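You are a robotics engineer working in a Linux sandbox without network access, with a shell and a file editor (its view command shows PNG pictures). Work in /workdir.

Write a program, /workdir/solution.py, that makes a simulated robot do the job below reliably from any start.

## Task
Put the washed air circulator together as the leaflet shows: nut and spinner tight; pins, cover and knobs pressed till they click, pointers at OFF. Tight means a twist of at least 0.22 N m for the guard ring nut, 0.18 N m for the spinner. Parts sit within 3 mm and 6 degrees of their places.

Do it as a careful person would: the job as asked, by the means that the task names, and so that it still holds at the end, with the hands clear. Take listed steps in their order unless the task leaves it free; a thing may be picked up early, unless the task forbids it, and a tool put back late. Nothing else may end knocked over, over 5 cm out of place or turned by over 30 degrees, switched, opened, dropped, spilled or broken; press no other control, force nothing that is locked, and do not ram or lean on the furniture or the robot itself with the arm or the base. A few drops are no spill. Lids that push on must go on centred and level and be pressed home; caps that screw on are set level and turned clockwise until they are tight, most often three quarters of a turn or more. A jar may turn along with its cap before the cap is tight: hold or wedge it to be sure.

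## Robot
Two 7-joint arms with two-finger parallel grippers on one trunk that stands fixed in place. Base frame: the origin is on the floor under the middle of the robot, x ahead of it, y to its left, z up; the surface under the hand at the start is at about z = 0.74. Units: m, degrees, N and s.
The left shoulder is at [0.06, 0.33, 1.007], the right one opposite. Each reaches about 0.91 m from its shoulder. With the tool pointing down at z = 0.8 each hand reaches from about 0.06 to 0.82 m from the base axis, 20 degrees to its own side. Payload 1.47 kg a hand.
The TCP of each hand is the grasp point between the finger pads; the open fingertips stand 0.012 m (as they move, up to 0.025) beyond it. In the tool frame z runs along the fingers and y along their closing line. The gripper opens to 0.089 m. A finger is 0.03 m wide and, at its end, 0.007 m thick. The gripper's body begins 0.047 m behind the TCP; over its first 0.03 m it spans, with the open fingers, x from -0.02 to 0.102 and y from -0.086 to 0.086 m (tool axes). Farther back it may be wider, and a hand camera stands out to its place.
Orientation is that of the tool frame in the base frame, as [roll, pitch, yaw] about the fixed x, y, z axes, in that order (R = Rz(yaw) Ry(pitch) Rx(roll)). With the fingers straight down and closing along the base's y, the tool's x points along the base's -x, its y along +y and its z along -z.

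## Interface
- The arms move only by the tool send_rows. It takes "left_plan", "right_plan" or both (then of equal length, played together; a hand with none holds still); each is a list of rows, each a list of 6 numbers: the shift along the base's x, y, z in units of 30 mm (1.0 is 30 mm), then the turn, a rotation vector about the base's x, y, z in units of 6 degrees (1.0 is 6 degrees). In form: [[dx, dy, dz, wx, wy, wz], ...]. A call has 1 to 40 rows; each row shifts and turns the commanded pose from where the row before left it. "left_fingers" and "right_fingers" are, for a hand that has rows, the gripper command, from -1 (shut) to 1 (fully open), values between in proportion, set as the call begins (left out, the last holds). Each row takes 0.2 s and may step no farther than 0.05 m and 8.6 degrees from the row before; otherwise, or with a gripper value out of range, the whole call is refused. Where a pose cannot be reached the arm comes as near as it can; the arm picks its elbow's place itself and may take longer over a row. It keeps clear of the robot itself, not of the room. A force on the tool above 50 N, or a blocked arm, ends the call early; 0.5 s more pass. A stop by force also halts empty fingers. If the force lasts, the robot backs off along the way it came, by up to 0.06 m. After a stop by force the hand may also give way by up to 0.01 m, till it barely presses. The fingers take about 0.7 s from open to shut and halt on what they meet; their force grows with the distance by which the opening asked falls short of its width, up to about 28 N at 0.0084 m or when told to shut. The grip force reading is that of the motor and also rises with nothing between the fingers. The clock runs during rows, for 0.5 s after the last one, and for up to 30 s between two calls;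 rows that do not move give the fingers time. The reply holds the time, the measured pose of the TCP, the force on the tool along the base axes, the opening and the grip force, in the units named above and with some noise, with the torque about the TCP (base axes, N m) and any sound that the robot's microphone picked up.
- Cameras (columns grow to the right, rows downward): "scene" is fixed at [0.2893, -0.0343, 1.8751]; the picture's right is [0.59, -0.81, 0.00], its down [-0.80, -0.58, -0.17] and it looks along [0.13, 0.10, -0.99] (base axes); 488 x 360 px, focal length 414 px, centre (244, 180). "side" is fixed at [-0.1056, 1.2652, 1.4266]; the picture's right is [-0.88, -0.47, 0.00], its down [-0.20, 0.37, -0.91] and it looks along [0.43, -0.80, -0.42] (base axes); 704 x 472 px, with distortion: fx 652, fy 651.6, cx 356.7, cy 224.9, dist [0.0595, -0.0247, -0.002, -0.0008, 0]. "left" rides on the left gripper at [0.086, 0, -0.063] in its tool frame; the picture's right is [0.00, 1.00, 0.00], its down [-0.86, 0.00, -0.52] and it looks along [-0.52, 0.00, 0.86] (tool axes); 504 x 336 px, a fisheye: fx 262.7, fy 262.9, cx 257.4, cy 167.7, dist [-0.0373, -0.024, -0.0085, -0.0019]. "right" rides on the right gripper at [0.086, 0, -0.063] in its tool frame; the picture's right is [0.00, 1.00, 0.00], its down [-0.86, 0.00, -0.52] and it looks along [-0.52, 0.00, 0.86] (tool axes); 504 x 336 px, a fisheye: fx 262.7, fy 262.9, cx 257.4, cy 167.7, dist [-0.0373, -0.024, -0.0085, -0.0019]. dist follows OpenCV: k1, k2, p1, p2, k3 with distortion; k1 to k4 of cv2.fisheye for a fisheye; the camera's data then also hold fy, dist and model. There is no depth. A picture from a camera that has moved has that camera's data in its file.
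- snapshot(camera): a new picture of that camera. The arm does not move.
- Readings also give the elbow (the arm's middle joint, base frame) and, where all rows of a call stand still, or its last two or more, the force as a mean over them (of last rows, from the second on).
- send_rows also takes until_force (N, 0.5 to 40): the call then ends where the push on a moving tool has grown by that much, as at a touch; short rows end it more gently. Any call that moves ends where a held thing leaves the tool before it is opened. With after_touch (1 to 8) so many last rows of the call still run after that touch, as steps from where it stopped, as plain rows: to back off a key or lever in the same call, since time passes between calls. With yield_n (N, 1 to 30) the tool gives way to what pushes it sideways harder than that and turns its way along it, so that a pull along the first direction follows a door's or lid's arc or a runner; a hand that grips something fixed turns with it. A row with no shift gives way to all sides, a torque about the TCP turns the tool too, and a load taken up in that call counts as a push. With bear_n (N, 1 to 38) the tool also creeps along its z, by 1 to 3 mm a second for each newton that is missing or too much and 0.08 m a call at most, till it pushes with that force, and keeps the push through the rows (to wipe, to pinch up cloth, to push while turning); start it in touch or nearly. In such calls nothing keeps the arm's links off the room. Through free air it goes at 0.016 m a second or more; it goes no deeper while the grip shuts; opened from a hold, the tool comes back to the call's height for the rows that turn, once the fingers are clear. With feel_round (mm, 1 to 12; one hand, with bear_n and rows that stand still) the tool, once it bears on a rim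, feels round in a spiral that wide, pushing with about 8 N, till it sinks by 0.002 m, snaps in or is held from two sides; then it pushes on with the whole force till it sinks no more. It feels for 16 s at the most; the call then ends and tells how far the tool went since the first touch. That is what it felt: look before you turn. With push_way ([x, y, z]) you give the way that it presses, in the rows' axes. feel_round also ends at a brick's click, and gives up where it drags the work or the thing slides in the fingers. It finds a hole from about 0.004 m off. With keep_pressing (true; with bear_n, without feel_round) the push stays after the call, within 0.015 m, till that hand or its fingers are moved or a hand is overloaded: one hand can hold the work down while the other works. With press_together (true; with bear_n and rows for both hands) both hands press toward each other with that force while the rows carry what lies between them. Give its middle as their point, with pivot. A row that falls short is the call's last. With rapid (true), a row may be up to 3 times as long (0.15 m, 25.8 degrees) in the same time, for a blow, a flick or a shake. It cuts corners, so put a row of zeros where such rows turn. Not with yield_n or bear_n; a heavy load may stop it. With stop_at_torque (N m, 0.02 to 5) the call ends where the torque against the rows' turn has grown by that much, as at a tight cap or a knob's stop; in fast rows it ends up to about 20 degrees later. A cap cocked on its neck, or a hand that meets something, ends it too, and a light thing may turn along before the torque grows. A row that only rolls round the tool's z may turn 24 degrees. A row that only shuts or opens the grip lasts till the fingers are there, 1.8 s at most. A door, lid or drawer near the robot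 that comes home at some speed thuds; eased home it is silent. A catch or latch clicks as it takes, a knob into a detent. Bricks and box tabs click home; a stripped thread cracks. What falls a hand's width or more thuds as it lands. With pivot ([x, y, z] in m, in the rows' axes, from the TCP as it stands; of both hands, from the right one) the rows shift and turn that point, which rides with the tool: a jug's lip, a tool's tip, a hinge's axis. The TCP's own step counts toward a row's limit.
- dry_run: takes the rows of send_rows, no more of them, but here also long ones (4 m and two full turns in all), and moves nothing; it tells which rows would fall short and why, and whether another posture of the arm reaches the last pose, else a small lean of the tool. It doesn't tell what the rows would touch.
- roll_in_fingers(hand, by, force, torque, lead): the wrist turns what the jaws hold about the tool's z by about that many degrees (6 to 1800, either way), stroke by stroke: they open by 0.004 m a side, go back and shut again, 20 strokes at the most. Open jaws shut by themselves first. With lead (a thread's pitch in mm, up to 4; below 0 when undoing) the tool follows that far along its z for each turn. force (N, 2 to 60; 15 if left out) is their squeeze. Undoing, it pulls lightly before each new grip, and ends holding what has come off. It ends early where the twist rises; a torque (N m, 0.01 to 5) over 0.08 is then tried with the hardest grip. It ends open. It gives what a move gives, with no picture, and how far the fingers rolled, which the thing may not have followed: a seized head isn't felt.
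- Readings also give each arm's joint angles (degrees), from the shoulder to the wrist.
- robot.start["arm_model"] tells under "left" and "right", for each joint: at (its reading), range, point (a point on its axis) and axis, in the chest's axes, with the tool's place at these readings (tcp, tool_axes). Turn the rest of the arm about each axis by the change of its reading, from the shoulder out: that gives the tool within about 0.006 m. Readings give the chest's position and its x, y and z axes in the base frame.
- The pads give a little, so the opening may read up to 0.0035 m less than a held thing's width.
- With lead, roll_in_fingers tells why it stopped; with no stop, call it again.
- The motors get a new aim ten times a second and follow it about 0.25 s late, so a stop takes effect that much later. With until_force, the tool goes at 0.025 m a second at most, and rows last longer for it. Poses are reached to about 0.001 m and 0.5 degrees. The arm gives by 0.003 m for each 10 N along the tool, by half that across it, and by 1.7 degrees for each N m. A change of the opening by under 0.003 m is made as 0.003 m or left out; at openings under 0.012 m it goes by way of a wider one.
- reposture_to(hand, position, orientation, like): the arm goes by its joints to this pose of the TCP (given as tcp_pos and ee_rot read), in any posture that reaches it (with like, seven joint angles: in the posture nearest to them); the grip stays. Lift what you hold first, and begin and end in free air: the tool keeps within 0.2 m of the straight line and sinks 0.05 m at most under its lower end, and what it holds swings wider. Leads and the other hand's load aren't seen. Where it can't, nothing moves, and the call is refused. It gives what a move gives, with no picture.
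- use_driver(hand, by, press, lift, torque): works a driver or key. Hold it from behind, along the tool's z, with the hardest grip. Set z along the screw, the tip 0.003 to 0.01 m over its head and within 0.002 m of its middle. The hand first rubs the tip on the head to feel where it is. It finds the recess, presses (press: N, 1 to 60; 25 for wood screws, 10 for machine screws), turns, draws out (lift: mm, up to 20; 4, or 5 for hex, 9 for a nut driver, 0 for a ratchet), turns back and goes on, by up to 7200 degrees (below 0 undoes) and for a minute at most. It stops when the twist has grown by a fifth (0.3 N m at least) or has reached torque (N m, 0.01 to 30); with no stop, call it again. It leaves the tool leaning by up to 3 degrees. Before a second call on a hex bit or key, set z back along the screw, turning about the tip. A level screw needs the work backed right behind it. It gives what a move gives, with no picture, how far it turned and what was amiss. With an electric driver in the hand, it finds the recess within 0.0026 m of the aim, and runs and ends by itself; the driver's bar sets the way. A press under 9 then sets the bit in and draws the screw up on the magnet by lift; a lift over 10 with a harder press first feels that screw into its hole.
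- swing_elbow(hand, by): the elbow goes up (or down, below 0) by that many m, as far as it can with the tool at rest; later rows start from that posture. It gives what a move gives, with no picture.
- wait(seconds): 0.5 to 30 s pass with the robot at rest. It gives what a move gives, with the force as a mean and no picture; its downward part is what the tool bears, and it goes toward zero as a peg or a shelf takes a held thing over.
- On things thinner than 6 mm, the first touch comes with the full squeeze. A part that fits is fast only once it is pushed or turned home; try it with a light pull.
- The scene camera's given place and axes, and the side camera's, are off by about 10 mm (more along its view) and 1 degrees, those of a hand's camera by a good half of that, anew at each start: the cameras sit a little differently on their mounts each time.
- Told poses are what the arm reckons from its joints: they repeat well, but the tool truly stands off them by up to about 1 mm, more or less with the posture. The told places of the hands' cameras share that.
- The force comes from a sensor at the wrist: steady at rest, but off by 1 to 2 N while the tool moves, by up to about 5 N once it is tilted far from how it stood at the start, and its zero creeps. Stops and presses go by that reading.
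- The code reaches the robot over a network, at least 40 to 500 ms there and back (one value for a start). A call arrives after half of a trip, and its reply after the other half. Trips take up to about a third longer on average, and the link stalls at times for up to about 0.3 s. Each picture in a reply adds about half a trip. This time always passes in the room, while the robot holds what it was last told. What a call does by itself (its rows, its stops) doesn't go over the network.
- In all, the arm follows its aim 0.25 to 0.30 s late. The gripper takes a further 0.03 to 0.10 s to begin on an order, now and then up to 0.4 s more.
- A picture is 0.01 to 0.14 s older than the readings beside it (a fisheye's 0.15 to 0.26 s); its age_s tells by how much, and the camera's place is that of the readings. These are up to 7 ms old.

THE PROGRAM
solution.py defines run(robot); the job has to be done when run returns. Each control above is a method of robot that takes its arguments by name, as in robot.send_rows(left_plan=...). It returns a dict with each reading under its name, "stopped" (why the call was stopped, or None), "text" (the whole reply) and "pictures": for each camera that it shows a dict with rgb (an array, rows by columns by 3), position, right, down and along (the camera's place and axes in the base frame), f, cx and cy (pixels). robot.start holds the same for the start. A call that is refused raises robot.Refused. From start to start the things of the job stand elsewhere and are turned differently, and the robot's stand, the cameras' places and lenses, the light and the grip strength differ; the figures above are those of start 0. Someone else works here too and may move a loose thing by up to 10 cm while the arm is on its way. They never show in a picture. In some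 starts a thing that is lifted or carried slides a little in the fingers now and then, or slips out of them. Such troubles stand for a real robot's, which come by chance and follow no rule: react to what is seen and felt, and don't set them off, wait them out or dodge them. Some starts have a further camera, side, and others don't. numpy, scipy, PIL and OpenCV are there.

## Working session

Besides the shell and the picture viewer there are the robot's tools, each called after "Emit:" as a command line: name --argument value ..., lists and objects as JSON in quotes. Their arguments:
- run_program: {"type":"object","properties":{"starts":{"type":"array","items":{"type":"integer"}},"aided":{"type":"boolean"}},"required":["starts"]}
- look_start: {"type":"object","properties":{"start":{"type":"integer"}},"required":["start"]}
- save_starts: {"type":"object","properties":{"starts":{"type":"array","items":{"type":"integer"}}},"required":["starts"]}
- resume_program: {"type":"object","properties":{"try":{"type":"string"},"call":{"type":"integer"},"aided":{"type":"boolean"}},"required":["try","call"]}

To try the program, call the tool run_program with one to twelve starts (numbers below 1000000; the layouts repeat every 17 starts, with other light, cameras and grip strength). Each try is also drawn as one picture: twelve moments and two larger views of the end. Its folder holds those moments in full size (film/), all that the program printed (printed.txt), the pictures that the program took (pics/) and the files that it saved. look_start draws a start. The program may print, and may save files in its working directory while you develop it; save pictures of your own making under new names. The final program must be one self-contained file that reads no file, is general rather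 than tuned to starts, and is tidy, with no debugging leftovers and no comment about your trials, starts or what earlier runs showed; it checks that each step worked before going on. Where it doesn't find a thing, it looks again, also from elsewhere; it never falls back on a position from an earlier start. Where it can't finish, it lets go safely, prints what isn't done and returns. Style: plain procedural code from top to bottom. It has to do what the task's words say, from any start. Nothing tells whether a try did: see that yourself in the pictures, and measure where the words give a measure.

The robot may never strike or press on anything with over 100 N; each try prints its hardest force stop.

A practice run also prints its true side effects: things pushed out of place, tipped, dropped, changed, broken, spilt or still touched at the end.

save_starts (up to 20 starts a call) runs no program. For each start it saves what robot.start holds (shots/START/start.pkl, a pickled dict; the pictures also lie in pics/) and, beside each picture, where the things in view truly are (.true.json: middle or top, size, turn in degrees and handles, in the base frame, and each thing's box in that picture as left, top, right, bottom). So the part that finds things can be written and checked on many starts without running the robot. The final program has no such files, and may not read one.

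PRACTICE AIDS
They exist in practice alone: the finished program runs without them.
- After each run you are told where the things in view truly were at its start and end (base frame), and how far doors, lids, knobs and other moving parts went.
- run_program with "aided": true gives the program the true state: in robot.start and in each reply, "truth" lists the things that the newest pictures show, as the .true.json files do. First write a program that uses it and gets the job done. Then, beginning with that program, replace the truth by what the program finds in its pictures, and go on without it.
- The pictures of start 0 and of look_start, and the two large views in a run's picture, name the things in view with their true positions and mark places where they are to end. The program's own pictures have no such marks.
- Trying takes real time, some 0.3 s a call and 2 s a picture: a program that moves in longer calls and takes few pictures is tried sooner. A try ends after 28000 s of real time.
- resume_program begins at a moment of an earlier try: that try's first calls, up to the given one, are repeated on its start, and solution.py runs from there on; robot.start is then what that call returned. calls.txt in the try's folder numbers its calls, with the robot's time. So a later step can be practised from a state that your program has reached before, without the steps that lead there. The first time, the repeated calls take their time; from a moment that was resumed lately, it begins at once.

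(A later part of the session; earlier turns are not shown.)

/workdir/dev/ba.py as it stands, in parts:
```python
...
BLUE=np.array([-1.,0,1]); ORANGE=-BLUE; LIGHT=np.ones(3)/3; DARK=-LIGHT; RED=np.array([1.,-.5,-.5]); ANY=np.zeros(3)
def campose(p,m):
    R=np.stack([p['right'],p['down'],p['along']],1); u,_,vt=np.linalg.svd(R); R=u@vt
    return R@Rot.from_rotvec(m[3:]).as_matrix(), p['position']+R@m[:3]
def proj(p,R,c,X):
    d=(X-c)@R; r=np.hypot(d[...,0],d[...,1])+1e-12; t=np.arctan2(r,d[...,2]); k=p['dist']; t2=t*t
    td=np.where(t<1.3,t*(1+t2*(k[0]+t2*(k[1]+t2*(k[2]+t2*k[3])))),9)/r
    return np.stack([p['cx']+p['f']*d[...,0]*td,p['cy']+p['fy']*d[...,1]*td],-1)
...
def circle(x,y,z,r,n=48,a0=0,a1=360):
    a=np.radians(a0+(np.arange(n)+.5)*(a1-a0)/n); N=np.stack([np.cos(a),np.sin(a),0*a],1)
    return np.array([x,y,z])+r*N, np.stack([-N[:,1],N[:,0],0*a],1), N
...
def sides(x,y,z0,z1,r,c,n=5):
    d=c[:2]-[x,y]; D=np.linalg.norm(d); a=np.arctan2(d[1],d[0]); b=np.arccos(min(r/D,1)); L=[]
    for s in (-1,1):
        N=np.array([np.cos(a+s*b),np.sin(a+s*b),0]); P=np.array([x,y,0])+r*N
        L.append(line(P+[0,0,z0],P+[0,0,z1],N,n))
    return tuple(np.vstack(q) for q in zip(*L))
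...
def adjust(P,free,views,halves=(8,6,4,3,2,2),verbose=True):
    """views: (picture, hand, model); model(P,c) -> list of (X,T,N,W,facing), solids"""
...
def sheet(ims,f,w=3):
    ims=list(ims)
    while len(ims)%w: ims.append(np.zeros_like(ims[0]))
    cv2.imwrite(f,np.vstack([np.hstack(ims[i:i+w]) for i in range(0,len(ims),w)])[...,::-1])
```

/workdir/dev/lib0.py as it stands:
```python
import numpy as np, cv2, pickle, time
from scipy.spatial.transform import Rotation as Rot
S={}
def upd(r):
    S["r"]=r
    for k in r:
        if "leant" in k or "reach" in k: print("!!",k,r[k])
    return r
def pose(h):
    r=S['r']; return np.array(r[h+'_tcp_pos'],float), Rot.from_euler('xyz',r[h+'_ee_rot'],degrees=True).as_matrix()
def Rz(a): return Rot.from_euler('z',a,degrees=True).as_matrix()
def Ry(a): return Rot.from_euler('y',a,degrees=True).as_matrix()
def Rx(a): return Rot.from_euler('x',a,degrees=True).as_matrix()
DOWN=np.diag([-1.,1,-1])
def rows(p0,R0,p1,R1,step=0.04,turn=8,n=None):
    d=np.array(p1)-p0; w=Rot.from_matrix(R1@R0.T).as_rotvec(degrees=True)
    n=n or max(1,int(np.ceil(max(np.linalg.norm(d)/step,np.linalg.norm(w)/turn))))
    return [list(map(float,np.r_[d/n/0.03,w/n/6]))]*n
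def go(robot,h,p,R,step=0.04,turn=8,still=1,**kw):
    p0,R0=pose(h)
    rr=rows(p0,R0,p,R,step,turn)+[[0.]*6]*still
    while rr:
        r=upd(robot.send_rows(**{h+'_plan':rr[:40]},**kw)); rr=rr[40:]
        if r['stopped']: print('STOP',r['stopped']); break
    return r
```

View /tmp/a.png

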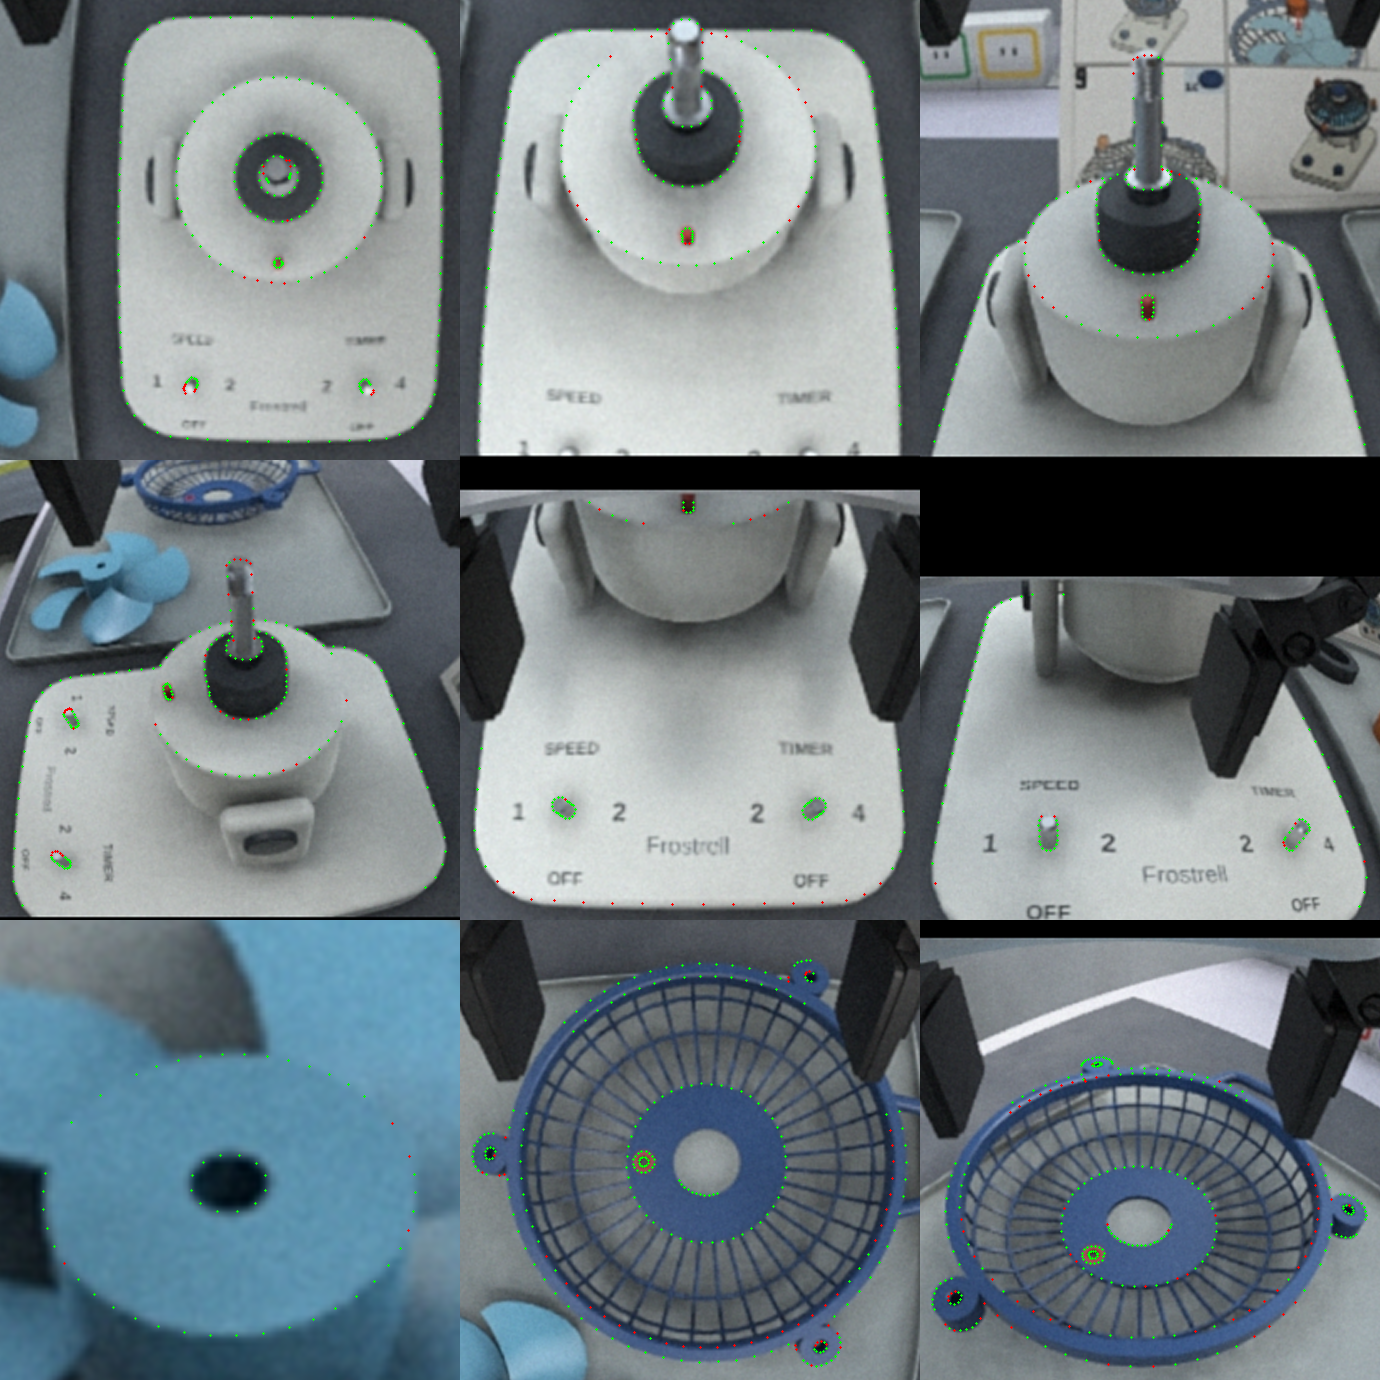

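```bash
cd /workdir/dev; cat > m3.py <<'E'
from ba import *
C=pickle.load(open('../runs/005_start0/close.pkl','rb'))
def px(n,x,y,ox=0,oy=0): return np.array([416-((x-ox+.5)/2.2-.5),287-((y-oy+.5)/2.2-.5)])
pts={'s1':[('pins1',898,788,704,528),('pinstop',1025,1494,704,1056)],
's2':[('pins1',1074,707,704,528),('pinstop',1027,1309,704,1056),('pins2',253,1479,0,1056)],
's3':[('pins1',1217,646,704,528),('pinstop',1029,1136,704,1056),('pins2',370,1304,0,1056),('fronttop',697,684,0,528)],
'l0':[('pins1',936,573,704,528),('pinstop',765,1336,704,1056),('pins2',13,1346,0,1056),('fronttop',562,794,0,528)],
'l1':[('nut',648,281,0,0),('fronttop',208,996,0,528),('front1',783,817,704,528)],
'hub':[('fronttop',322,781,0,528),('front1',1027,762,704,528)],
'cover':[('spincover',974,378,704,0),('knobs',232,588,0,528)],
}
K=list(pts)
def res(x):
    out=[]
    for i,k in enumerate(K):
        for n,*a in pts[k]:
            R,c=campose(C[n],x[:6]); out+=list(proj(C[n],R,c,x[6+3*i:9+3*i])-px(n,*a))
    return np.r_[out,x[:6]/0.02]
x0=np.r_[np.zeros(6),np.array([[.32,-.165,.76],[.32,-.205,.76],[.32,-.245,.76],[.39,-.2,.75],[.54,-.12,.75],[.49,-.2,.8],[.398,-.03,.762]]).ravel()]
s=least_squares(res,x0,loss='soft_l1',x_scale=1e-3); print(np.round(s.x[:6]*1000,2),np.median(abs(s.fun)))
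for i,k in enumerate(K): print(k,np.round(s.x[6+3*i:9+3*i]*1000,1))
P=dict(zip(['Rx','Ry','Rz','Ra','Rb','Rc'],s.x[:6]))
P.update({k:v/1000 for k,v in dict(fx=492,fy=-203,fhr=21,fhi=14,fhz=798,fhb=786,fo=89.5,fz=750,fld=98,flr=9,flz=749,flh=3,fw=0,f2r=66,f2z=778,
 nx=545,ny=-30,nr=24.3,nh=15.5,nz=758,
 sx=463,sy=-45,sr=14.7,sz=761,
 cx=398,cy=-30,cr=21,cz1=759,cz0=752,
 k0x=346,k0y=0,k1x=312,k1y=-109,kr=13,kz=760,
 ox=320,oy=-205,od=40,orr=11,oh=3.3,oz=760).items()})
def cyl(x,y,z0,z1,r,W,c,n=32): return [(circle(x,y,z1,r,n),W,-1),(circle(x,y,z0,r,n),W,1),(sides(x,y,z0,z1,r,c),W,0)]
def front(P,c):
    x,y=P['fx'],P['fy']
    L=[(circle(x,y,P['fhz'],P['fhr']),LIGHT,0),(circle(x,y,P['fhz'],P['fhi']),DARK,0),(circle(x,y,0.744,P['fo'],72),LIGHT,1),(circle(x,y,P['fz'],P['fo'],72),LIGHT,-1),(circle(x,y,P['f2z'],P['f2r'],72),LIGHT,0)]
    for a in (180,60,-60):
        u,v=x+P['fld']*np.cos(np.radians(a)+P['fw']),y+P['fld']*np.sin(np.radians(a)+P['fw'])
        L+=[(circle(u,v,P['flz'],P['flr'],16,a-120,a+120),LIGHT,-1),(circle(u,v,0.744,P['flr'],16,a-120,a+120),LIGHT,1),(circle(u,v,P['flz'],P['flh'],10),DARK,0)]
    return L,[]
def nut(P,c): return cyl(P['nx'],P['ny'],0.744,P['nz'],P['nr'],DARK,c)+[(circle(P['nx'],P['ny'],P['nz'],P['nh']),LIGHT,1)],[]
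def spin(P,c): return cyl(P['sx'],P['sy'],0.744,P['sz'],P['sr'],ORANGE,c),[]
def cov(P,c): return cyl(P['cx'],P['cy'],P['cz0'],P['cz1'],P['cr'],BLUE,c),[]
def k0(P,c): return cyl(P['k0x'],P['k0y'],0.744,P['kz'],P['kr'],BLUE,c),[]
def k1(P,c): return cyl(P['k1x'],P['k1y'],0.744,P['kz'],P['kr'],BLUE,c),[]
def sock(P,c): return sum([[(circle(P['ox'],P['oy']+k*P['od'],P['oz'],P['orr'],24),LIGHT,0),(circle(P['ox'],P['oy']+k*P['od'],P['oz'],P['oh'],12),DARK,0)] for k in (-1,0,1)],[]),[]
V=[(C[n],'R',m) for m,ns in ((front,('fronttop','front1')),(nut,('nut','spincover')),(spin,('spincover',)),(cov,('spincover','knobs')),(k0,('knobs',)),(k1,('knobs','pins1')),(sock,('pins1','pins2','pinstop'))) for n in ns]
ims=adjust(P,list(P),V,halves=(7,5,4,3,2,2))
sheet([ims[i] for i in (0,1,2,4,5,6,8,10,12)],'/tmp/a.png')
E
time python3 m3.py
```

```text
[-6.91 -0.02 -4.39 11.33 -2.09 -3.55] 0.09271239180483803
s1 [ 319.7 -165.1  759.6]
s2 [ 319.6 -210.1  760. ]
s3 [ 319.7 -255.1  760.1]
l0 [ 393.2 -203.1  753.5]
l1 [ 540.9 -118.4  752.6]
hub [ 491.4 -203.2  796.2]
cover [398.8 -31.  757.6]
median 0.236 1113
Rx=-6.96(0.17)  Ry=-0.38(0.17)  Rz=-3.83(0.16)  Ra=11.85(0.74)  Rb=1.88(0.58)  Rc=-3.65(0.59)  fx=492.42(0.16)  fy=-202.75(0.11)  fhr=21.23(0.05)  fhi=14.35(0.07)  fhz=796.91(0.28)  fhb=786.00(3.00)  fo=89.63(0.15)  fz=753.37(0.39)  fld=98.47(0.16)  flr=9.66(0.07)  flz=751.71(0.36)  flh=3.14(0.05)  fw=-0.78(0.76)  f2r=63.51(0.09)  f2z=779.30(0.31)  nx=549.30(0.23)  ny=-29.01(0.16)  nr=27.59(0.10)  nh=16.65(0.12)  nz=749.10(0.34)  sx=463.17(0.23)  sy=-45.10(0.16)  sr=15.09(0.08)  sz=760.02(0.24)  cx=398.07(0.16)  cy=-29.97(0.16)  cr=20.96(0.07)  cz1=758.40(0.32)  cz0=750.44(0.27)  k0x=345.45(0.19)  k0y=-0.17(0.15)  k1x=311.26(0.12)  k1y=-108.62(0.15)  kr=13.15(0.06)  kz=760.09(0.24)  ox=320.18(0.15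)  oy=-202.71(0.12)  od=38.06(0.08)  orr=11.11(0.03)  oh=3.40(0.05)  oz=759.07(0.34)
real	0m12.173s
user	0m17.513s
sys	0m0.128s
```

View /tmp/a.png

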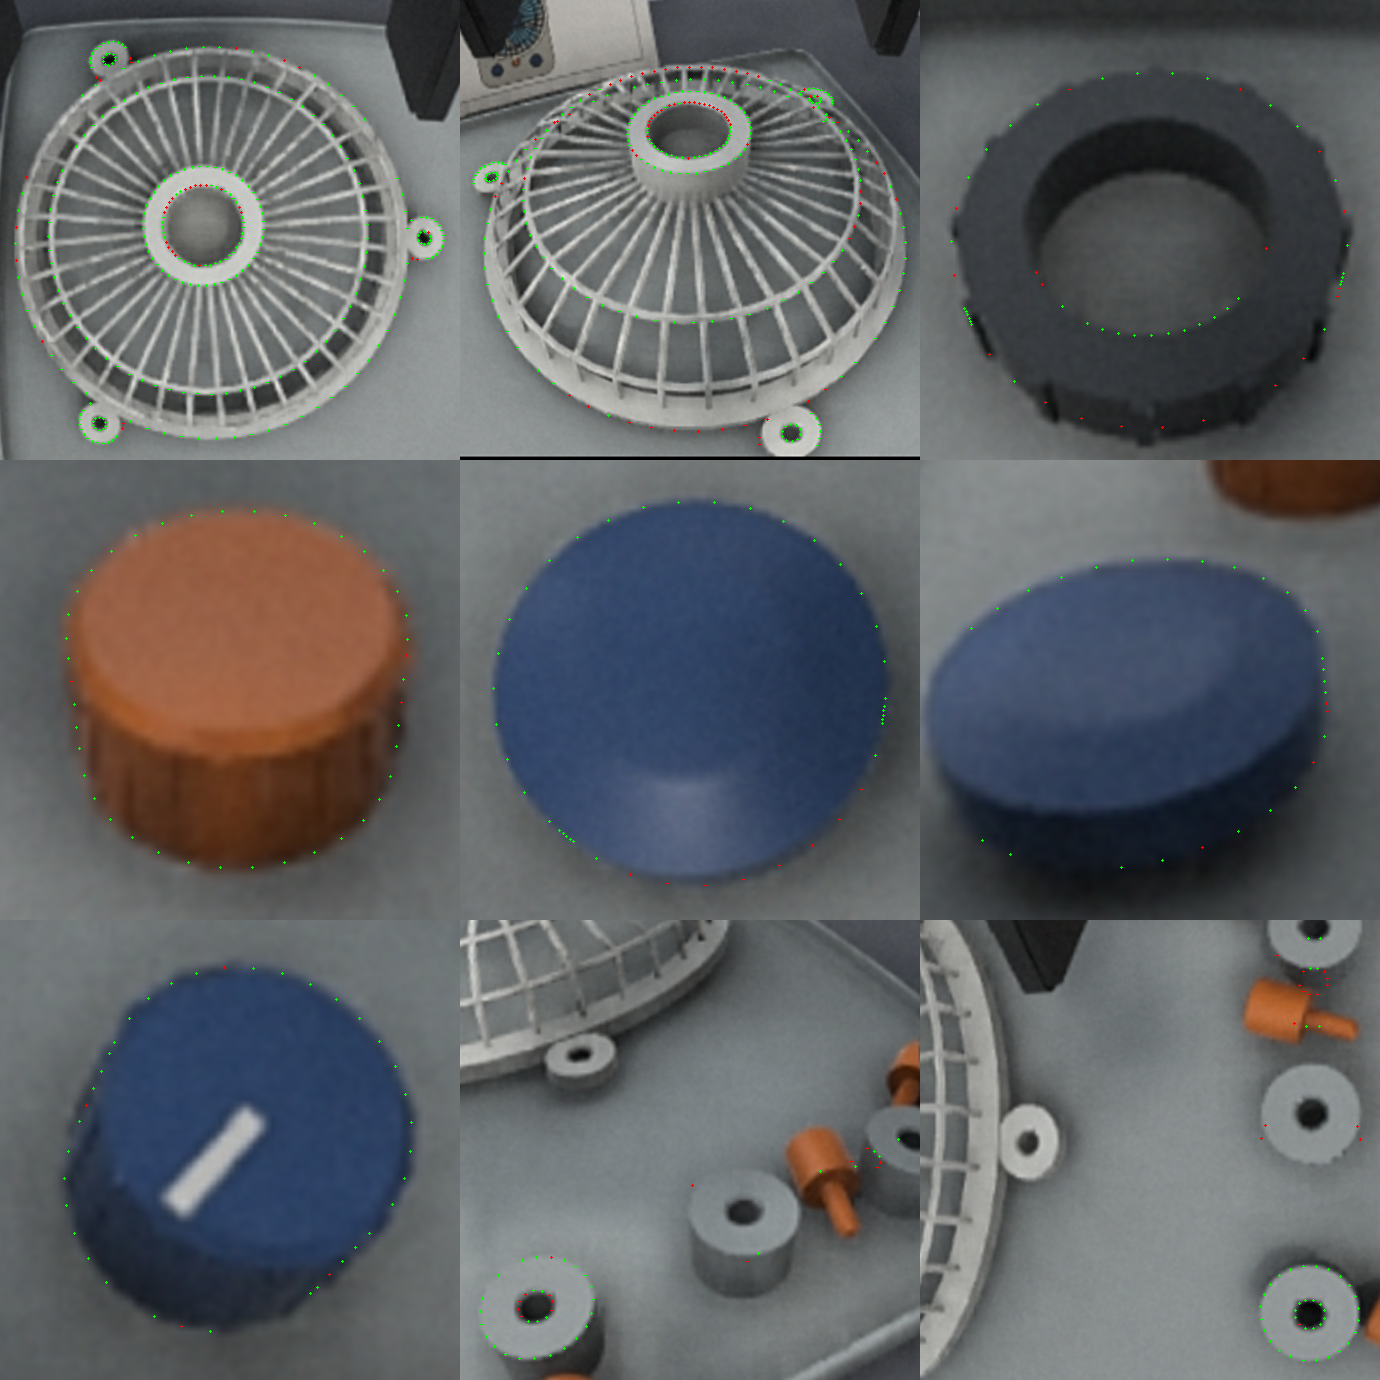

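```bash
cd /workdir; cat >> dev/lib0.py <<'E'
STD={'stopped','text','time_s','chest position','chest axes','truth','pictures','arm_model','stops so far'}
def st(tag,h,things=()):
    r=S['r']
    ex=[(k,v) for k,v in r.items() if k not in STD and not k.startswith(('left_','right_','left joints','right joints'))]
    print(f"[{tag}] t={r['time_s']} p={r[h+'_tcp_pos']} r={r[h+'_ee_rot']} F={r.get(h+'_mean force',r[h+'_wrist_force'])} T={r[h+'_torque']} o={r[h+'_opening']} g={r[h+'_grip_force']}",r['stopped'] or '',ex or '')
    for t in r.get('truth',[]):
        if t['name'] in things: print('      ',t['name'],t['centre'],t['yaw'],t['tilt'],{k:v for k,v in t.items() if k not in('name','centre','yaw','tilt','size','foot_top_z')} or '')
def cmd(w): return float(np.clip(w/0.0888*2-1,-1,1))
def grip(robot,h,w,n=4): return upd(robot.send_rows(**{h+'_plan':[[0.]*6]*n,h+'_fingers':cmd(w)}))
def rel(robot,h,d,w=(0,0,0),n=1,still=0,**kw):
    return upd(robot.send_rows(**{h+'_plan':[list(map(float,np.r_[np.array(d)/n/0.03,np.array(w)/n/6]))]*n+[[0.]*6]*still},**kw))
def bear(robot,h,f,n=5,**kw): return upd(robot.send_rows(**{h+'_plan':[[0.]*6]*n},bear_n=f,**kw))
OUT={}
def snap(robot,h,name):
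    r=robot.snapshot(camera=h); p=r['pictures'][h]; p['read']={k:v for k,v in S['r'].items() if k!='pictures'}; p['truth']=r.get('truth'); OUT[name]=p
    pickle.dump(OUT,open('snaps.pkl','wb'))
E
cat dev/lib0.py > solution.py; cat >> solution.py <<'E'
def run(robot):
    upd(robot.start)
    h='left'; R=Rz(90)@DOWN
    go(robot,h,[0.345,0.49,0.95],R)
    R=Rz(0)@DOWN
    R=Rz(170)@DOWN
    go(robot,h,[0.335,0.505,0.85],R)
    for w in (0.0888,0.07,0.055,0.042,0.028,0.014,0):
        grip(robot,h,w)
        go(robot,h,[0.335,0.505,0.774],R)
        rel(robot,h,[0,0,-0.025],n=10,until_force=3); st(f'touch {w}',h)
        upd(robot.wait(seconds=0.6)); st('rest',h)
        go(robot,h,[0.335,0.505,0.79],R)
    h='right'; R=Rz(-90)@DOWN; K=('control knob',)
    go(robot,'left',[0.4,0.45,1.0],Rz(90)@DOWN)
    R=Rz(-46)@DOWN
    go(robot,h,[0.3115,-0.109,0.85],R); grip(robot,h,0.04)
    go(robot,h,[0.3115,-0.109,0.771],R); st('at',h,K); snap(robot,h,'at')
    grip(robot,h,0); st('grip',h,K); snap(robot,h,'grip')
    go(robot,h,[0.3115,-0.109,0.82],R); st('lift',h,K); snap(robot,h,'lift')
    go(robot,h,[0.365,0.095,0.82],DOWN)
    go(robot,h,[0.365,0.095,0.81],DOWN,still=3); snap(robot,h,'over'); st('over',h,K)
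    rel(robot,h,[0,0,-0.022],n=22,until_force=3); st('touch',h,K); snap(robot,h,'touch')
    for f in (5,10,15,20,25,30):
        bear(robot,h,f,8); st(f'bear {f}',h,K)
    snap(robot,h,'pressed')
    grip(robot,h,0.04); st('open',h,K)
    go(robot,h,[0.365,0.095,0.83],DOWN); snap(robot,h,'after'); st('after',h,K)
E
```

```text
(no output)
```

Emit:
run_program --starts '[0]' --aided true

```text
start 0: the program ran to its end; ended at 103 s after 61 calls; force stops 0; side effects: none; picture: runs/006_start0/film.png
truly, at the start (base frame, m): fan body middle [0.445, 0.14, 0.82], turned -90.0 degrees; rear guard middle [0.477, 0.487, 0.764], turned -90.0 degrees; fan impeller middle [0.369, 0.341, 0.757], turned -90.0 degrees; front guard middle [0.483, -0.203, 0.771], turned -90.0 degrees; guard ring nut middle [0.545, -0.03, 0.751], turned -90.0 degrees; spinner middle [0.463, -0.045, 0.753], turned -95.0 degrees; centre cover middle [0.398, -0.03, 0.753], turned -90.0 degrees; locking pin middle [0.293, -0.158, 0.753], turned 59.0 degrees; locking pin middle [0.322, -0.234, 0.751], turned -13.0 degrees; locking pin middle [0.342, -0.276, 0.751], turned -55.0 degrees; control knob middle [0.346, 0.0, 0.752], turned -90.0 degrees; control knob middle [0.312, -0.109, 0.752], turned -136.0 degrees; guard tray middle [0.44, -0.145, 0.75], turned -90.0 degrees; fan leaflet middle [0.705, -0.01, 0.873], turned -90.0 degrees; blade tray middle [0.44, 0.425, 0.746], turned -90.0 degrees
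truly, at the end (base frame, m): fan body middle [0.445, 0.14, 0.82], turned -90.0 degrees; rear guard middle [0.477, 0.487, 0.764], turned -90.0 degrees; fan impeller middle [0.369, 0.341, 0.757], turned -90.0 degrees; front guard middle [0.487, -0.199, 0.771], turned -91.0 degrees; guard ring nut middle [0.551, -0.027, 0.751], turned -91.0 degrees; spinner middle [0.468, -0.041, 0.753], turned -96.0 degrees; centre cover middle [0.403, -0.025, 0.753], turned -91.0 degrees; locking pin middle [0.303, -0.141, 0.751], turned 45.0 degrees; locking pin middle [0.33, -0.22, 0.751], turned 73.0 degrees; locking pin middle [0.343, -0.272, 0.751], turned -145.0 degrees; control knob middle [0.352, 0.005, 0.752], turned -91.0 degrees; control knob middle [0.365, 0.095, 0.776], turned -86.0 degrees; guard tray middle [0.445, -0.141, 0.75], turned -91.0 degrees; blade tray middle [0.44, 0.425, 0.746], turned -90.0 degrees; fan leaflet middle [0.705, -0.01, 0.873], turned -90.0 degrees
   control knob [0.352, 0.005, 0.752] -91.0 0 
       control knob [0.364, 0.095, 0.786] -89.0 1 
[touch] t=82.4 p=[0.3644, 0.0952, 0.8088] r=[-179.6, -0.1, -180.0] F=[0.2, -0.1, -0.2] T=[-0.01, 0.02, 0.0] o=0.0268 g=27.4 stopped in row 4 (right hand): the force on the tool changed by as much as was asked; the commanded pose now lies on the row's line, as far along as the tool got [('stopped in row 4 (right hand)', "the force on the tool changed by as much as was asked; the commanded pose now lies on the row's line, as far along as the tool got")]
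       control knob [0.352, 0.005, 0.752] -91.0 0 
       control knob [0.365, 0.095, 0.785] -89.0 1 
[bear 5] t=85.5 p=[0.3651, 0.0955, 0.8004] r=[-179.6, -0.1, -180.0] F=[-0.29, -0.78, 2.63] T=[-0.1, 0.11, 0.0] o=0.0268 g=27.9  
       control knob [0.352, 0.005, 0.752] -91.0 0 
       control knob [0.365, 0.095, 0.776] -89.0 1 
[bear 10] t=88.0 p=[0.365, 0.0955, 0.8003] r=[-179.6, 0.0, -180.0] F=[-1.76, -3.17, 9.13] T=[-0.15, 0.09, 0.0] o=0.0268 g=28.1  
       control knob [0.352, 0.005, 0.752] -91.0 0 
       control knob [0.365, 0.095, 0.776] -89.0 1 
[bear 15] t=90.6 p=[0.3651, 0.0955, 0.8002] r=[-179.6, 0.1, -180.0] F=[-2.77, -5.05, 14.68] T=[-0.24, 0.11, 0.0] o=0.0268 g=27.7  
       control knob [0.352, 0.005, 0.752] -91.0 0 
       control knob [0.365, 0.095, 0.776] -89.0 0 
[bear 20] t=93.1 p=[0.3651, 0.0956, 0.8001] r=[-179.6, 0.1, -180.0] F=[-4.22, -7.21, 19.35] T=[-0.25, 0.12, 0.0] o=0.0268 g=27.6  
       control knob [0.352, 0.005, 0.752] -91.0 0 
       control knob [0.365, 0.095, 0.776] -89.0 0 
[bear 25] t=95.6 p=[0.3659, 0.0956, 0.7949] r=[-179.7, 0.3, 179.9] F=[-4.82, -8.86, 22.56] T=[-0.24, 0.05, 0.02] o=0.0268 g=28.2  
       control knob [0.352, 0.005, 0.752] -91.0 0 
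       control knob [0.365, 0.095, 0.776] -88.0 0 
[bear 30] t=98.1 p=[0.3665, 0.0954, 0.7912] r=[-179.9, 0.1, 179.9] F=[-5.34, -11.25, 27.95] T=[-0.16, 0.19, -0.01] o=0.0268 g=28.1  
       control knob [0.352, 0.005, 0.752] -91.0 0 
       control knob [0.365, 0.095, 0.776] -86.0 0 
[open] t=101.0 p=[0.3667, 0.0954, 0.7912] r=[-179.9, 0.1, 179.9] F=[0.06, 0.18, 0.32] T=[-0.03, 0.01, 0.02] o=0.04 g=0.1  
       control knob [0.352, 0.005, 0.752] -91.0 0 
       control knob [0.365, 0.095, 0.776] -86.0 0 
[after] t=102.3 p=[0.362, 0.0946, 0.8145] r=[-179.9, 0.1, 179.9] F=[-0.1, 0.0, -0.2] T=[0.0, -0.02, 0.01] o=0.04 g=0.1  
       control knob [0.352, 0.005, 0.752] -91.0 0 
       control knob [0.365, 0.095, 0.776] -86.0 0
```

```bash
cd /workdir; sed -i "s/if k not in STD and not k.startswith((/if k not in STD and not k.startswith(('stopped in',/; s/r\['stopped'\] or '',ex/(r['stopped'] or '')[:90],ex/" dev/lib0.py; cut -c1-230 runs/006_start0/printed.txt | head -36
```

```text
[touch 0.0888] t=12.4 p=[0.3353, 0.5053, 0.7566] r=[179.9, 0.0, -10.1] F=[-0.3, 0.1, -0.1] T=[-0.01, -0.05, -0.01] o=0.0888 g=0.1 stopped in row 9 (left hand): the force on the tool changed by as much as was asked; the commanded p
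[rest] t=13.9 p=[0.3351, 0.5052, 0.7566] r=[179.8, 0.0, -10.1] F=[-0.19, 0.07, 0.01] T=[-0.01, -0.03, 0.0] o=0.0888 g=0.1  
[touch 0.07] t=20.4 p=[0.3347, 0.5051, 0.7628] r=[180.0, -0.2, -10.1] F=[-0.3, 0.5, 0.6] T=[-0.07, -0.03, -0.01] o=0.0699 g=0.5 stopped in row 6 (left hand): the force on the tool changed by as much as was asked; the commanded pos
[rest] t=21.8 p=[0.3347, 0.5051, 0.7628] r=[180.0, -0.2, -10.1] F=[-0.18, 0.39, 0.36] T=[-0.05, -0.04, 0.01] o=0.0699 g=0.1  
[touch 0.055] t=28.1 p=[0.335, 0.5048, 0.7659] r=[-180.0, -0.1, -10.1] F=[-0.6, -0.1, 0.6] T=[-0.01, -0.02, -0.01] o=0.0549 g=0.0 stopped in row 5 (left hand): the force on the tool changed by as much as was asked; the commanded p
[rest] t=29.6 p=[0.335, 0.5048, 0.7659] r=[-180.0, -0.2, -10.1] F=[-0.06, -0.07, 0.19] T=[0.0, -0.01, 0.0] o=0.0549 g=0.1  
[touch 0.042] t=35.9 p=[0.3351, 0.5056, 0.7681] r=[-179.9, 0.4, -10.1] F=[-0.2, 0.2, 0.6] T=[-0.03, 0.01, 0.0] o=0.042 g=0.1 stopped in row 5 (left hand): the force on the tool changed by as much as was asked; the commanded pose n
[rest] t=37.4 p=[0.3351, 0.5056, 0.7681] r=[-179.9, 0.4, -10.1] F=[0.0, 0.04, 0.27] T=[-0.01, 0.03, 0.0] o=0.042 g=0.2  
[touch 0.028] t=43.5 p=[0.3355, 0.505, 0.7691] r=[179.7, 0.1, -9.6] F=[-0.6, 0.0, 0.5] T=[0.01, -0.02, 0.01] o=0.0279 g=0.0 stopped in row 4 (left hand): the force on the tool changed by as much as was asked; the commanded pose no
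[rest] t=45.0 p=[0.3355, 0.5051, 0.7691] r=[179.7, 0.1, -9.6] F=[-0.17, 0.02, -0.04] T=[-0.01, -0.02, 0.0] o=0.0279 g=0.1  
[touch 0.014] t=51.2 p=[0.3353, 0.5046, 0.7694] r=[-179.8, 0.0, -9.9] F=[0.2, -0.1, 0.5] T=[0.0, 0.05, 0.0] o=0.014 g=0.1 stopped in row 4 (left hand): the force on the tool changed by as much as was asked; the commanded pose now 
[rest] t=52.6 p=[0.3352, 0.5046, 0.7694] r=[-179.8, 0.0, -9.8] F=[0.27, -0.13, 0.22] T=[0.0, 0.04, 0.01] o=0.014 g=0.0  
[touch 0] t=59.0 p=[0.3349, 0.5058, 0.7681] r=[-179.8, 0.0, -10.3] F=[-0.1, 0.2, 0.0] T=[-0.03, -0.01, 0.0] o=0.0 g=23.3 stopped in row 5 (left hand): the force on the tool changed by as much as was asked; the commanded pose now l
[rest] t=60.4 p=[0.3348, 0.5058, 0.7681] r=[-179.8, 0.0, -10.3] F=[-0.04, 0.05, 0.19] T=[-0.02, -0.02, 0.0] o=0.0 g=22.4  
[at] t=71.2 p=[0.3117, -0.1087, 0.7757] r=[-179.6, 0.2, 134.0] F=[-0.8, -2.5, 11.7] T=[-0.18, 0.29, 0.07] o=0.0416 g=2.2  
       control knob [0.347, 0.001, 0.752] -90.0 0 
       control knob [0.313, -0.108, 0.752] -136.0 0 
[grip] t=73.6 p=[0.3112, -0.1091, 0.7766] r=[-179.2, 0.1, 134.1] F=[-4.41, -4.48, 17.96] T=[-0.27, 0.39, 0.1] o=0.0268 g=28.2  
       control knob [0.352, 0.005, 0.752] -91.0 0 
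       control knob [0.311, -0.109, 0.753] -135.0 0 
[lift] t=75.7 p=[0.3113, -0.1089, 0.814] r=[179.5, 0.2, 134.1] F=[0.1, 0.1, 0.0] T=[-0.01, 0.0, 0.0] o=0.0268 g=27.7  
       control knob [0.352, 0.005, 0.752] -91.0 0 
       control knob [0.312, -0.109, 0.79] -135.0 2 
[over] t=80.3 p=[0.364, 0.0951, 0.8102] r=[-179.6, -0.1, -180.0] F=[0.02, -0.08, -0.12] T=[-0.01, -0.01, 0.01] o=0.0268 g=28.2  
       control knob [0.352, 0.005, 0.752] -91.0 0 
       control knob [0.364, 0.095, 0.786] -89.0 1 
[touch] t=82.4 p=[0.3644, 0.0952, 0.8088] r=[-179.6, -0.1, -180.0] F=[0.2, -0.1, -0.2] T=[-0.01, 0.02, 0.0] o=0.0268 g=27.4 stopped in row 4 (right hand): the force on the tool changed by as much as was asked; the commanded pose n
       control knob [0.352, 0.005, 0.752] -91.0 0 
       control knob [0.365, 0.095, 0.785] -89.0 1 
[bear 5] t=85.5 p=[0.3651, 0.0955, 0.8004] r=[-179.6, -0.1, -180.0] F=[-0.29, -0.78, 2.63] T=[-0.1, 0.11, 0.0] o=0.0268 g=27.9  
       control knob [0.352, 0.005, 0.752] -91.0 0 
       control knob [0.365, 0.095, 0.776] -89.0 1 
[bear 10] t=88.0 p=[0.365, 0.0955, 0.8003] r=[-179.6, 0.0, -180.0] F=[-1.76, -3.17, 9.13] T=[-0.15, 0.09, 0.0] o=0.0268 g=28.1  
       control knob [0.352, 0.005, 0.752] -91.0 0 
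       control knob [0.365, 0.095, 0.776] -89.0 1 
[bear 15] t=90.6 p=[0.3651, 0.0955, 0.8002] r=[-179.6, 0.1, -180.0] F=[-2.77, -5.05, 14.68] T=[-0.24, 0.11, 0.0] o=0.0268 g=27.7  
```

```bash
cd /workdir; cat > dev/show.py <<'E'
import sys,pickle,cv2,numpy as np
f=sys.argv[1]
if not f.endswith('.pkl'):
    import glob; f=sorted(glob.glob(f'/workdir/runs/{int(f):03d}_*/snaps.pkl'))[0]
P=pickle.load(open(f,'rb')); ns=sys.argv[2:] or list(P)
full='full' in ns; ns=[n for n in ns if n!='full'] or list(P)
def crop(n):
    im=P[n]['rgb'][::-1,::-1,::-1]
    if not full: im=cv2.resize(im[0:240,107:387],None,fx=1.7,fy=1.7,interpolation=cv2.INTER_CUBIC)
    im=np.ascontiguousarray(im); cv2.putText(im,str(n),(5,im.shape[0]-8),0,0.7,(0,255,255),2); return im
ims=[crop(n) for n in ns]
w=min(3,len(ims))
while len(ims)%w: ims.append(np.zeros_like(ims[0]))
cv2.imwrite('/tmp/a.png',np.vstack([np.hstack(ims[i:i+w]) for i in range(0,len(ims),w)]))
E
python3 dev/show.py 6
cat dev/lib0.py > solution.py; cat >> solution.py <<'E'
def run(robot):
    upd(robot.start); h='right'; K=('control knob',)
    grip(robot,h,0)
    go(robot,h,[0.365,0.095,0.813],DOWN)
    for f in (5,15,25,32,38):
        r=bear(robot,h,f,8); st(f'bear {f}',h,K)
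    print(r['text'])
    rel(robot,h,[0,0,0.02]); go(robot,h,[0.365,0.095,0.813],DOWN)
    rel(robot,h,[0,0,-0.02],n=20,until_force=40); st('40',h,K)
    rel(robot,h,[0,0,0.02]);st('up',h,K)
    grip(robot,h,0.04)
    go(robot,h,[0.365,0.095,0.795],DOWN); grip(robot,h,0); st('grip',h,K)
    rel(robot,h,[0,0,0],w=[0,0,-8],n=8,stop_at_torque=0.1); st('turn',h,K)
    r=bear(robot,h,18,8); st(f'bear',h,K)
    rel(robot,h,[0,0,0.012],n=12,until_force=5); st('pull',h,K)
E
```

```text
(no output)
```

View /tmp/a.png

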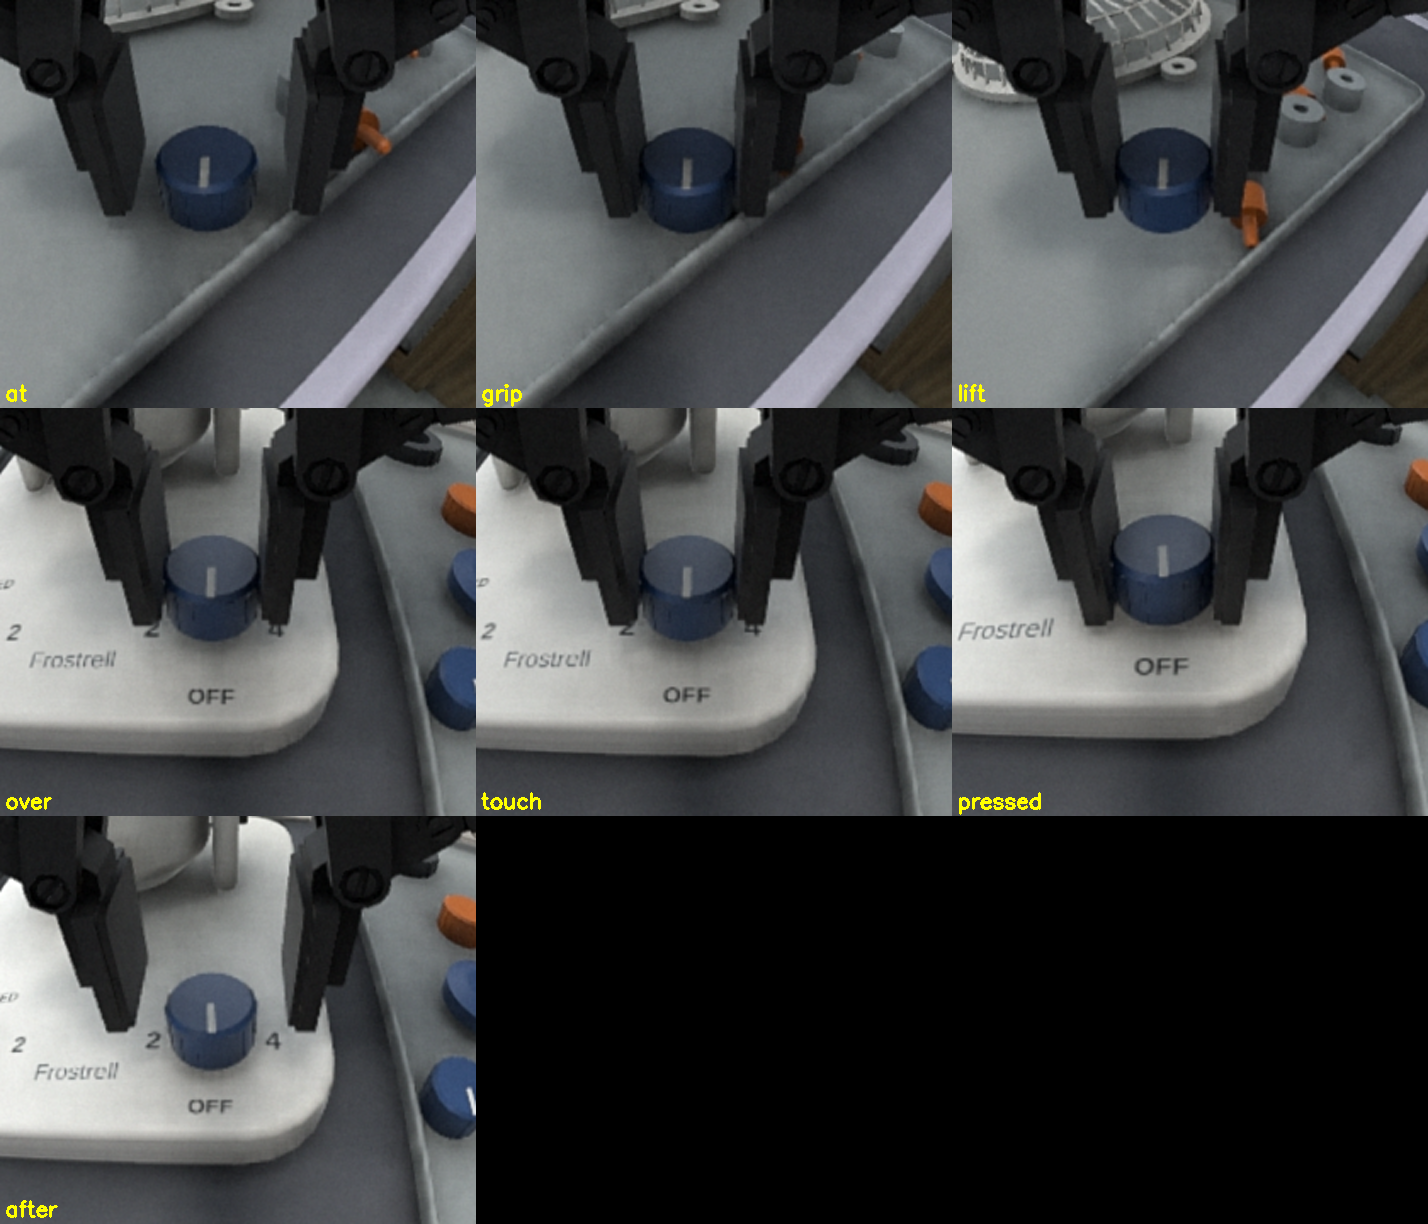

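Emit:
resume_program --try "006_start0" --call 61 --aided true

```text
start 0: the program ran to its end; ended at 138 s after 17 calls; force stops 0; side effects: ac timer is still touched; picture: runs/007_start0/film.png
truly, at the start (base frame, m): fan body middle [0.445, 0.14, 0.82], turned -90.0 degrees; rear guard middle [0.477, 0.487, 0.764], turned -90.0 degrees; fan impeller middle [0.369, 0.341, 0.757], turned -90.0 degrees; front guard middle [0.483, -0.203, 0.771], turned -90.0 degrees; guard ring nut middle [0.545, -0.03, 0.751], turned -90.0 degrees; spinner middle [0.463, -0.045, 0.753], turned -95.0 degrees; centre cover middle [0.398, -0.03, 0.753], turned -90.0 degrees; locking pin middle [0.293, -0.158, 0.753], turned 59.0 degrees; locking pin middle [0.322, -0.234, 0.751], turned -13.0 degrees; locking pin middle [0.342, -0.276, 0.751], turned -55.0 degrees; control knob middle [0.346, 0.0, 0.752], turned -90.0 degrees; control knob middle [0.312, -0.109, 0.752], turned -136.0 degrees; guard tray middle [0.44, -0.145, 0.75], turned -90.0 degrees; fan leaflet middle [0.705, -0.01, 0.873], turned -90.0 degrees; blade tray middle [0.44, 0.425, 0.746], turned -90.0 degrees
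truly, at the end (base frame, m): fan body middle [0.445, 0.14, 0.82], turned -90.0 degrees; rear guard middle [0.477, 0.487, 0.764], turned -90.0 degrees; fan impeller middle [0.369, 0.341, 0.757], turned -90.0 degrees; front guard middle [0.487, -0.199, 0.771], turned -91.0 degrees; guard ring nut middle [0.551, -0.027, 0.751], turned -91.0 degrees; spinner middle [0.468, -0.041, 0.753], turned -96.0 degrees; centre cover middle [0.403, -0.025, 0.753], turned -91.0 degrees; locking pin middle [0.303, -0.141, 0.751], turned 45.0 degrees; locking pin middle [0.33, -0.22, 0.751], turned 73.0 degrees; locking pin middle [0.343, -0.272, 0.751], turned -145.0 degrees; control knob middle [0.352, 0.005, 0.752], turned -91.0 degrees; control knob middle [0.365, 0.095, 0.775], turned -86.0 degrees; guard tray middle [0.445, -0.141, 0.75], turned -91.0 degrees; blade tray middle [0.44, 0.425, 0.746], turned -90.0 degrees; fan leaflet middle [0.705, -0.01, 0.873], turned -90.0 degrees
 
       control knob [0.352, 0.005, 0.752] -91.0 0 
       control knob [0.365, 0.095, 0.775] -86.0 1 
time_s: 118.9
left_tcp_pos: [0.3994, 0.4494, 1.0012]
left_ee_rot: [-179.8, 0.2, -90.1]
left_wrist_force: [0.0, -0.2, -0.4]
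left_mean force: [0.03, -0.17, -0.28]
left_torque: [0.02, 0.02, -0.01]
left_opening: 0.0
left_grip_force: 22.1
left_joint angles: [-1.1, -23.5, -15.9, 133.5, -6.8, 69.2, -103.4]
left_elbow: [-0.011, 0.3431, 1.296]
right_tcp_pos: [0.3654, 0.0962, 0.8079]
right_ee_rot: [-179.8, -0.2, -179.8]
right_wrist_force: [-10.6, -15.6, 38.5]
right_mean force: [-10.54, -15.44, 37.7]
right_torque: [-0.47, 0.38, 0.08]
right_opening: 0.0
right_grip_force: 21.7
right_joint angles: [28.9, 25.7, 27.2, 114.3, -16.5, 44.1, -114.4]
right_elbow: [0.197, -0.2269, 1.2508]
right joints allow a turn about the tool's z of: [340.0, -90.0]
chest position: [-0.0006, -0.0003, 1.0069]
chest axes: [[1.0, 0.0, 0.0007], [0.0, 1.0, 0.0005], [-0.0007, -0.0005, 1.0]]
[40] t=126.3 p=[0.3655, 0.0954, 0.808] r=[179.7, 0.0, 179.8] F=[-7.5, -11.8, 29.0] T=[-0.4, 0.25, 0.07] o=0.0 g=22.3  
       control knob [0.352, 0.005, 0.752] -91.0 0 
       control knob [0.365, 0.095, 0.775] -86.0 0 
[up] t=127.4 p=[0.3652, 0.095, 0.8133] r=[179.6, -0.1, 179.7] F=[-0.3, 0.0, 0.5] T=[0.0, -0.05, 0.01] o=0.0 g=22.4  
       control knob [0.352, 0.005, 0.752] -91.0 0 
       control knob [0.365, 0.095, 0.775] -86.0 0 
[grip] t=132.7 p=[0.365, 0.095, 0.7947] r=[-179.8, -0.1, -179.8] F=[-0.17, 0.36, 0.62] T=[-0.06, -0.04, 0.01] o=0.0268 g=27.9  
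       control knob [0.352, 0.005, 0.752] -91.0 0 
       control knob [0.365, 0.095, 0.775] -86.0 0 
[turn] t=134.0 p=[0.3648, 0.095, 0.7947] r=[-179.8, -0.1, 179.3] F=[-0.5, 0.3, 0.4] T=[-0.01, -0.03, -0.13] o=0.0268 g=27.4 stopped in row 2 (right hand): the torque grew by the amount asked; the commanded pose is  
       control knob [0.352, 0.005, 0.752] -91.0 0 
       control knob [0.365, 0.095, 0.775] -86.0 0 
[bear] t=136.5 p=[0.3648, 0.0951, 0.7946] r=[-179.7, 0.0, 179.6] F=[-5.12, -7.36, 16.75] T=[-0.22, 0.08, 0.03] o=0.0268 g=27.9  
       control knob [0.352, 0.005, 0.752] -91.0 0 
       control knob [0.365, 0.095, 0.775] -86.0 0 
[pull] t=137.8 p=[0.3648, 0.095, 0.7946] r=[-179.7, 0.0, 179.6] F=[-0.3, 0.0, 1.4] T=[-0.06, -0.06, 0.02] o=0.0268 g=27.5 stopped in row 2 (right hand): the force on the tool changed by as much as was asked; the  
       control knob [0.352, 0.005, 0.752] -91.0 0 
       control knob [0.365, 0.095, 0.775] -86.0 0
```

```bash
cd /workdir; cut -c1-260 runs/007_start0/printed.txt | head -16
```

```text
[bear 5] t=108.9 p=[0.3657, 0.0957, 0.8091] r=[179.9, -0.2, 179.9] F=[-0.66, -1.08, 3.83] T=[-0.08, 0.03, 0.03] o=0.0 g=22.0  
       control knob [0.352, 0.005, 0.752] -91.0 0 
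       control knob [0.365, 0.095, 0.776] -86.0 0 
[bear 15] t=111.4 p=[0.3656, 0.0959, 0.809] r=[179.9, -0.2, 179.9] F=[-3.64, -5.88, 14.47] T=[-0.2, 0.11, 0.02] o=0.0 g=22.2  
       control knob [0.352, 0.005, 0.752] -91.0 0 
       control knob [0.365, 0.095, 0.776] -86.0 0 
[bear 25] t=113.9 p=[0.3655, 0.0959, 0.808] r=[-179.8, -0.2, -179.9] F=[-5.98, -9.79, 23.36] T=[-0.33, 0.2, 0.05] o=0.0 g=22.0  [('heard', 'snap')]
       control knob [0.352, 0.005, 0.752] -91.0 0 
       control knob [0.365, 0.095, 0.775] -86.0 1 
[bear 32] t=116.4 p=[0.3654, 0.096, 0.808] r=[-179.8, -0.2, -179.8] F=[-8.51, -13.22, 31.4] T=[-0.36, 0.28, 0.05] o=0.0 g=22.1  
       control knob [0.352, 0.005, 0.752] -91.0 0 
       control knob [0.365, 0.095, 0.775] -86.0 1 
[bear 38] t=118.9 p=[0.3654, 0.0962, 0.8079] r=[-179.8, -0.2, -179.8] F=[-10.54, -15.44, 37.7] T=[-0.47, 0.38, 0.08] o=0.0 g=21.7  
       control knob [0.352, 0.005, 0.752] -91.0 0 
       control knob [0.365, 0.095, 0.775] -86.0 1 
time_s: 118.9
```

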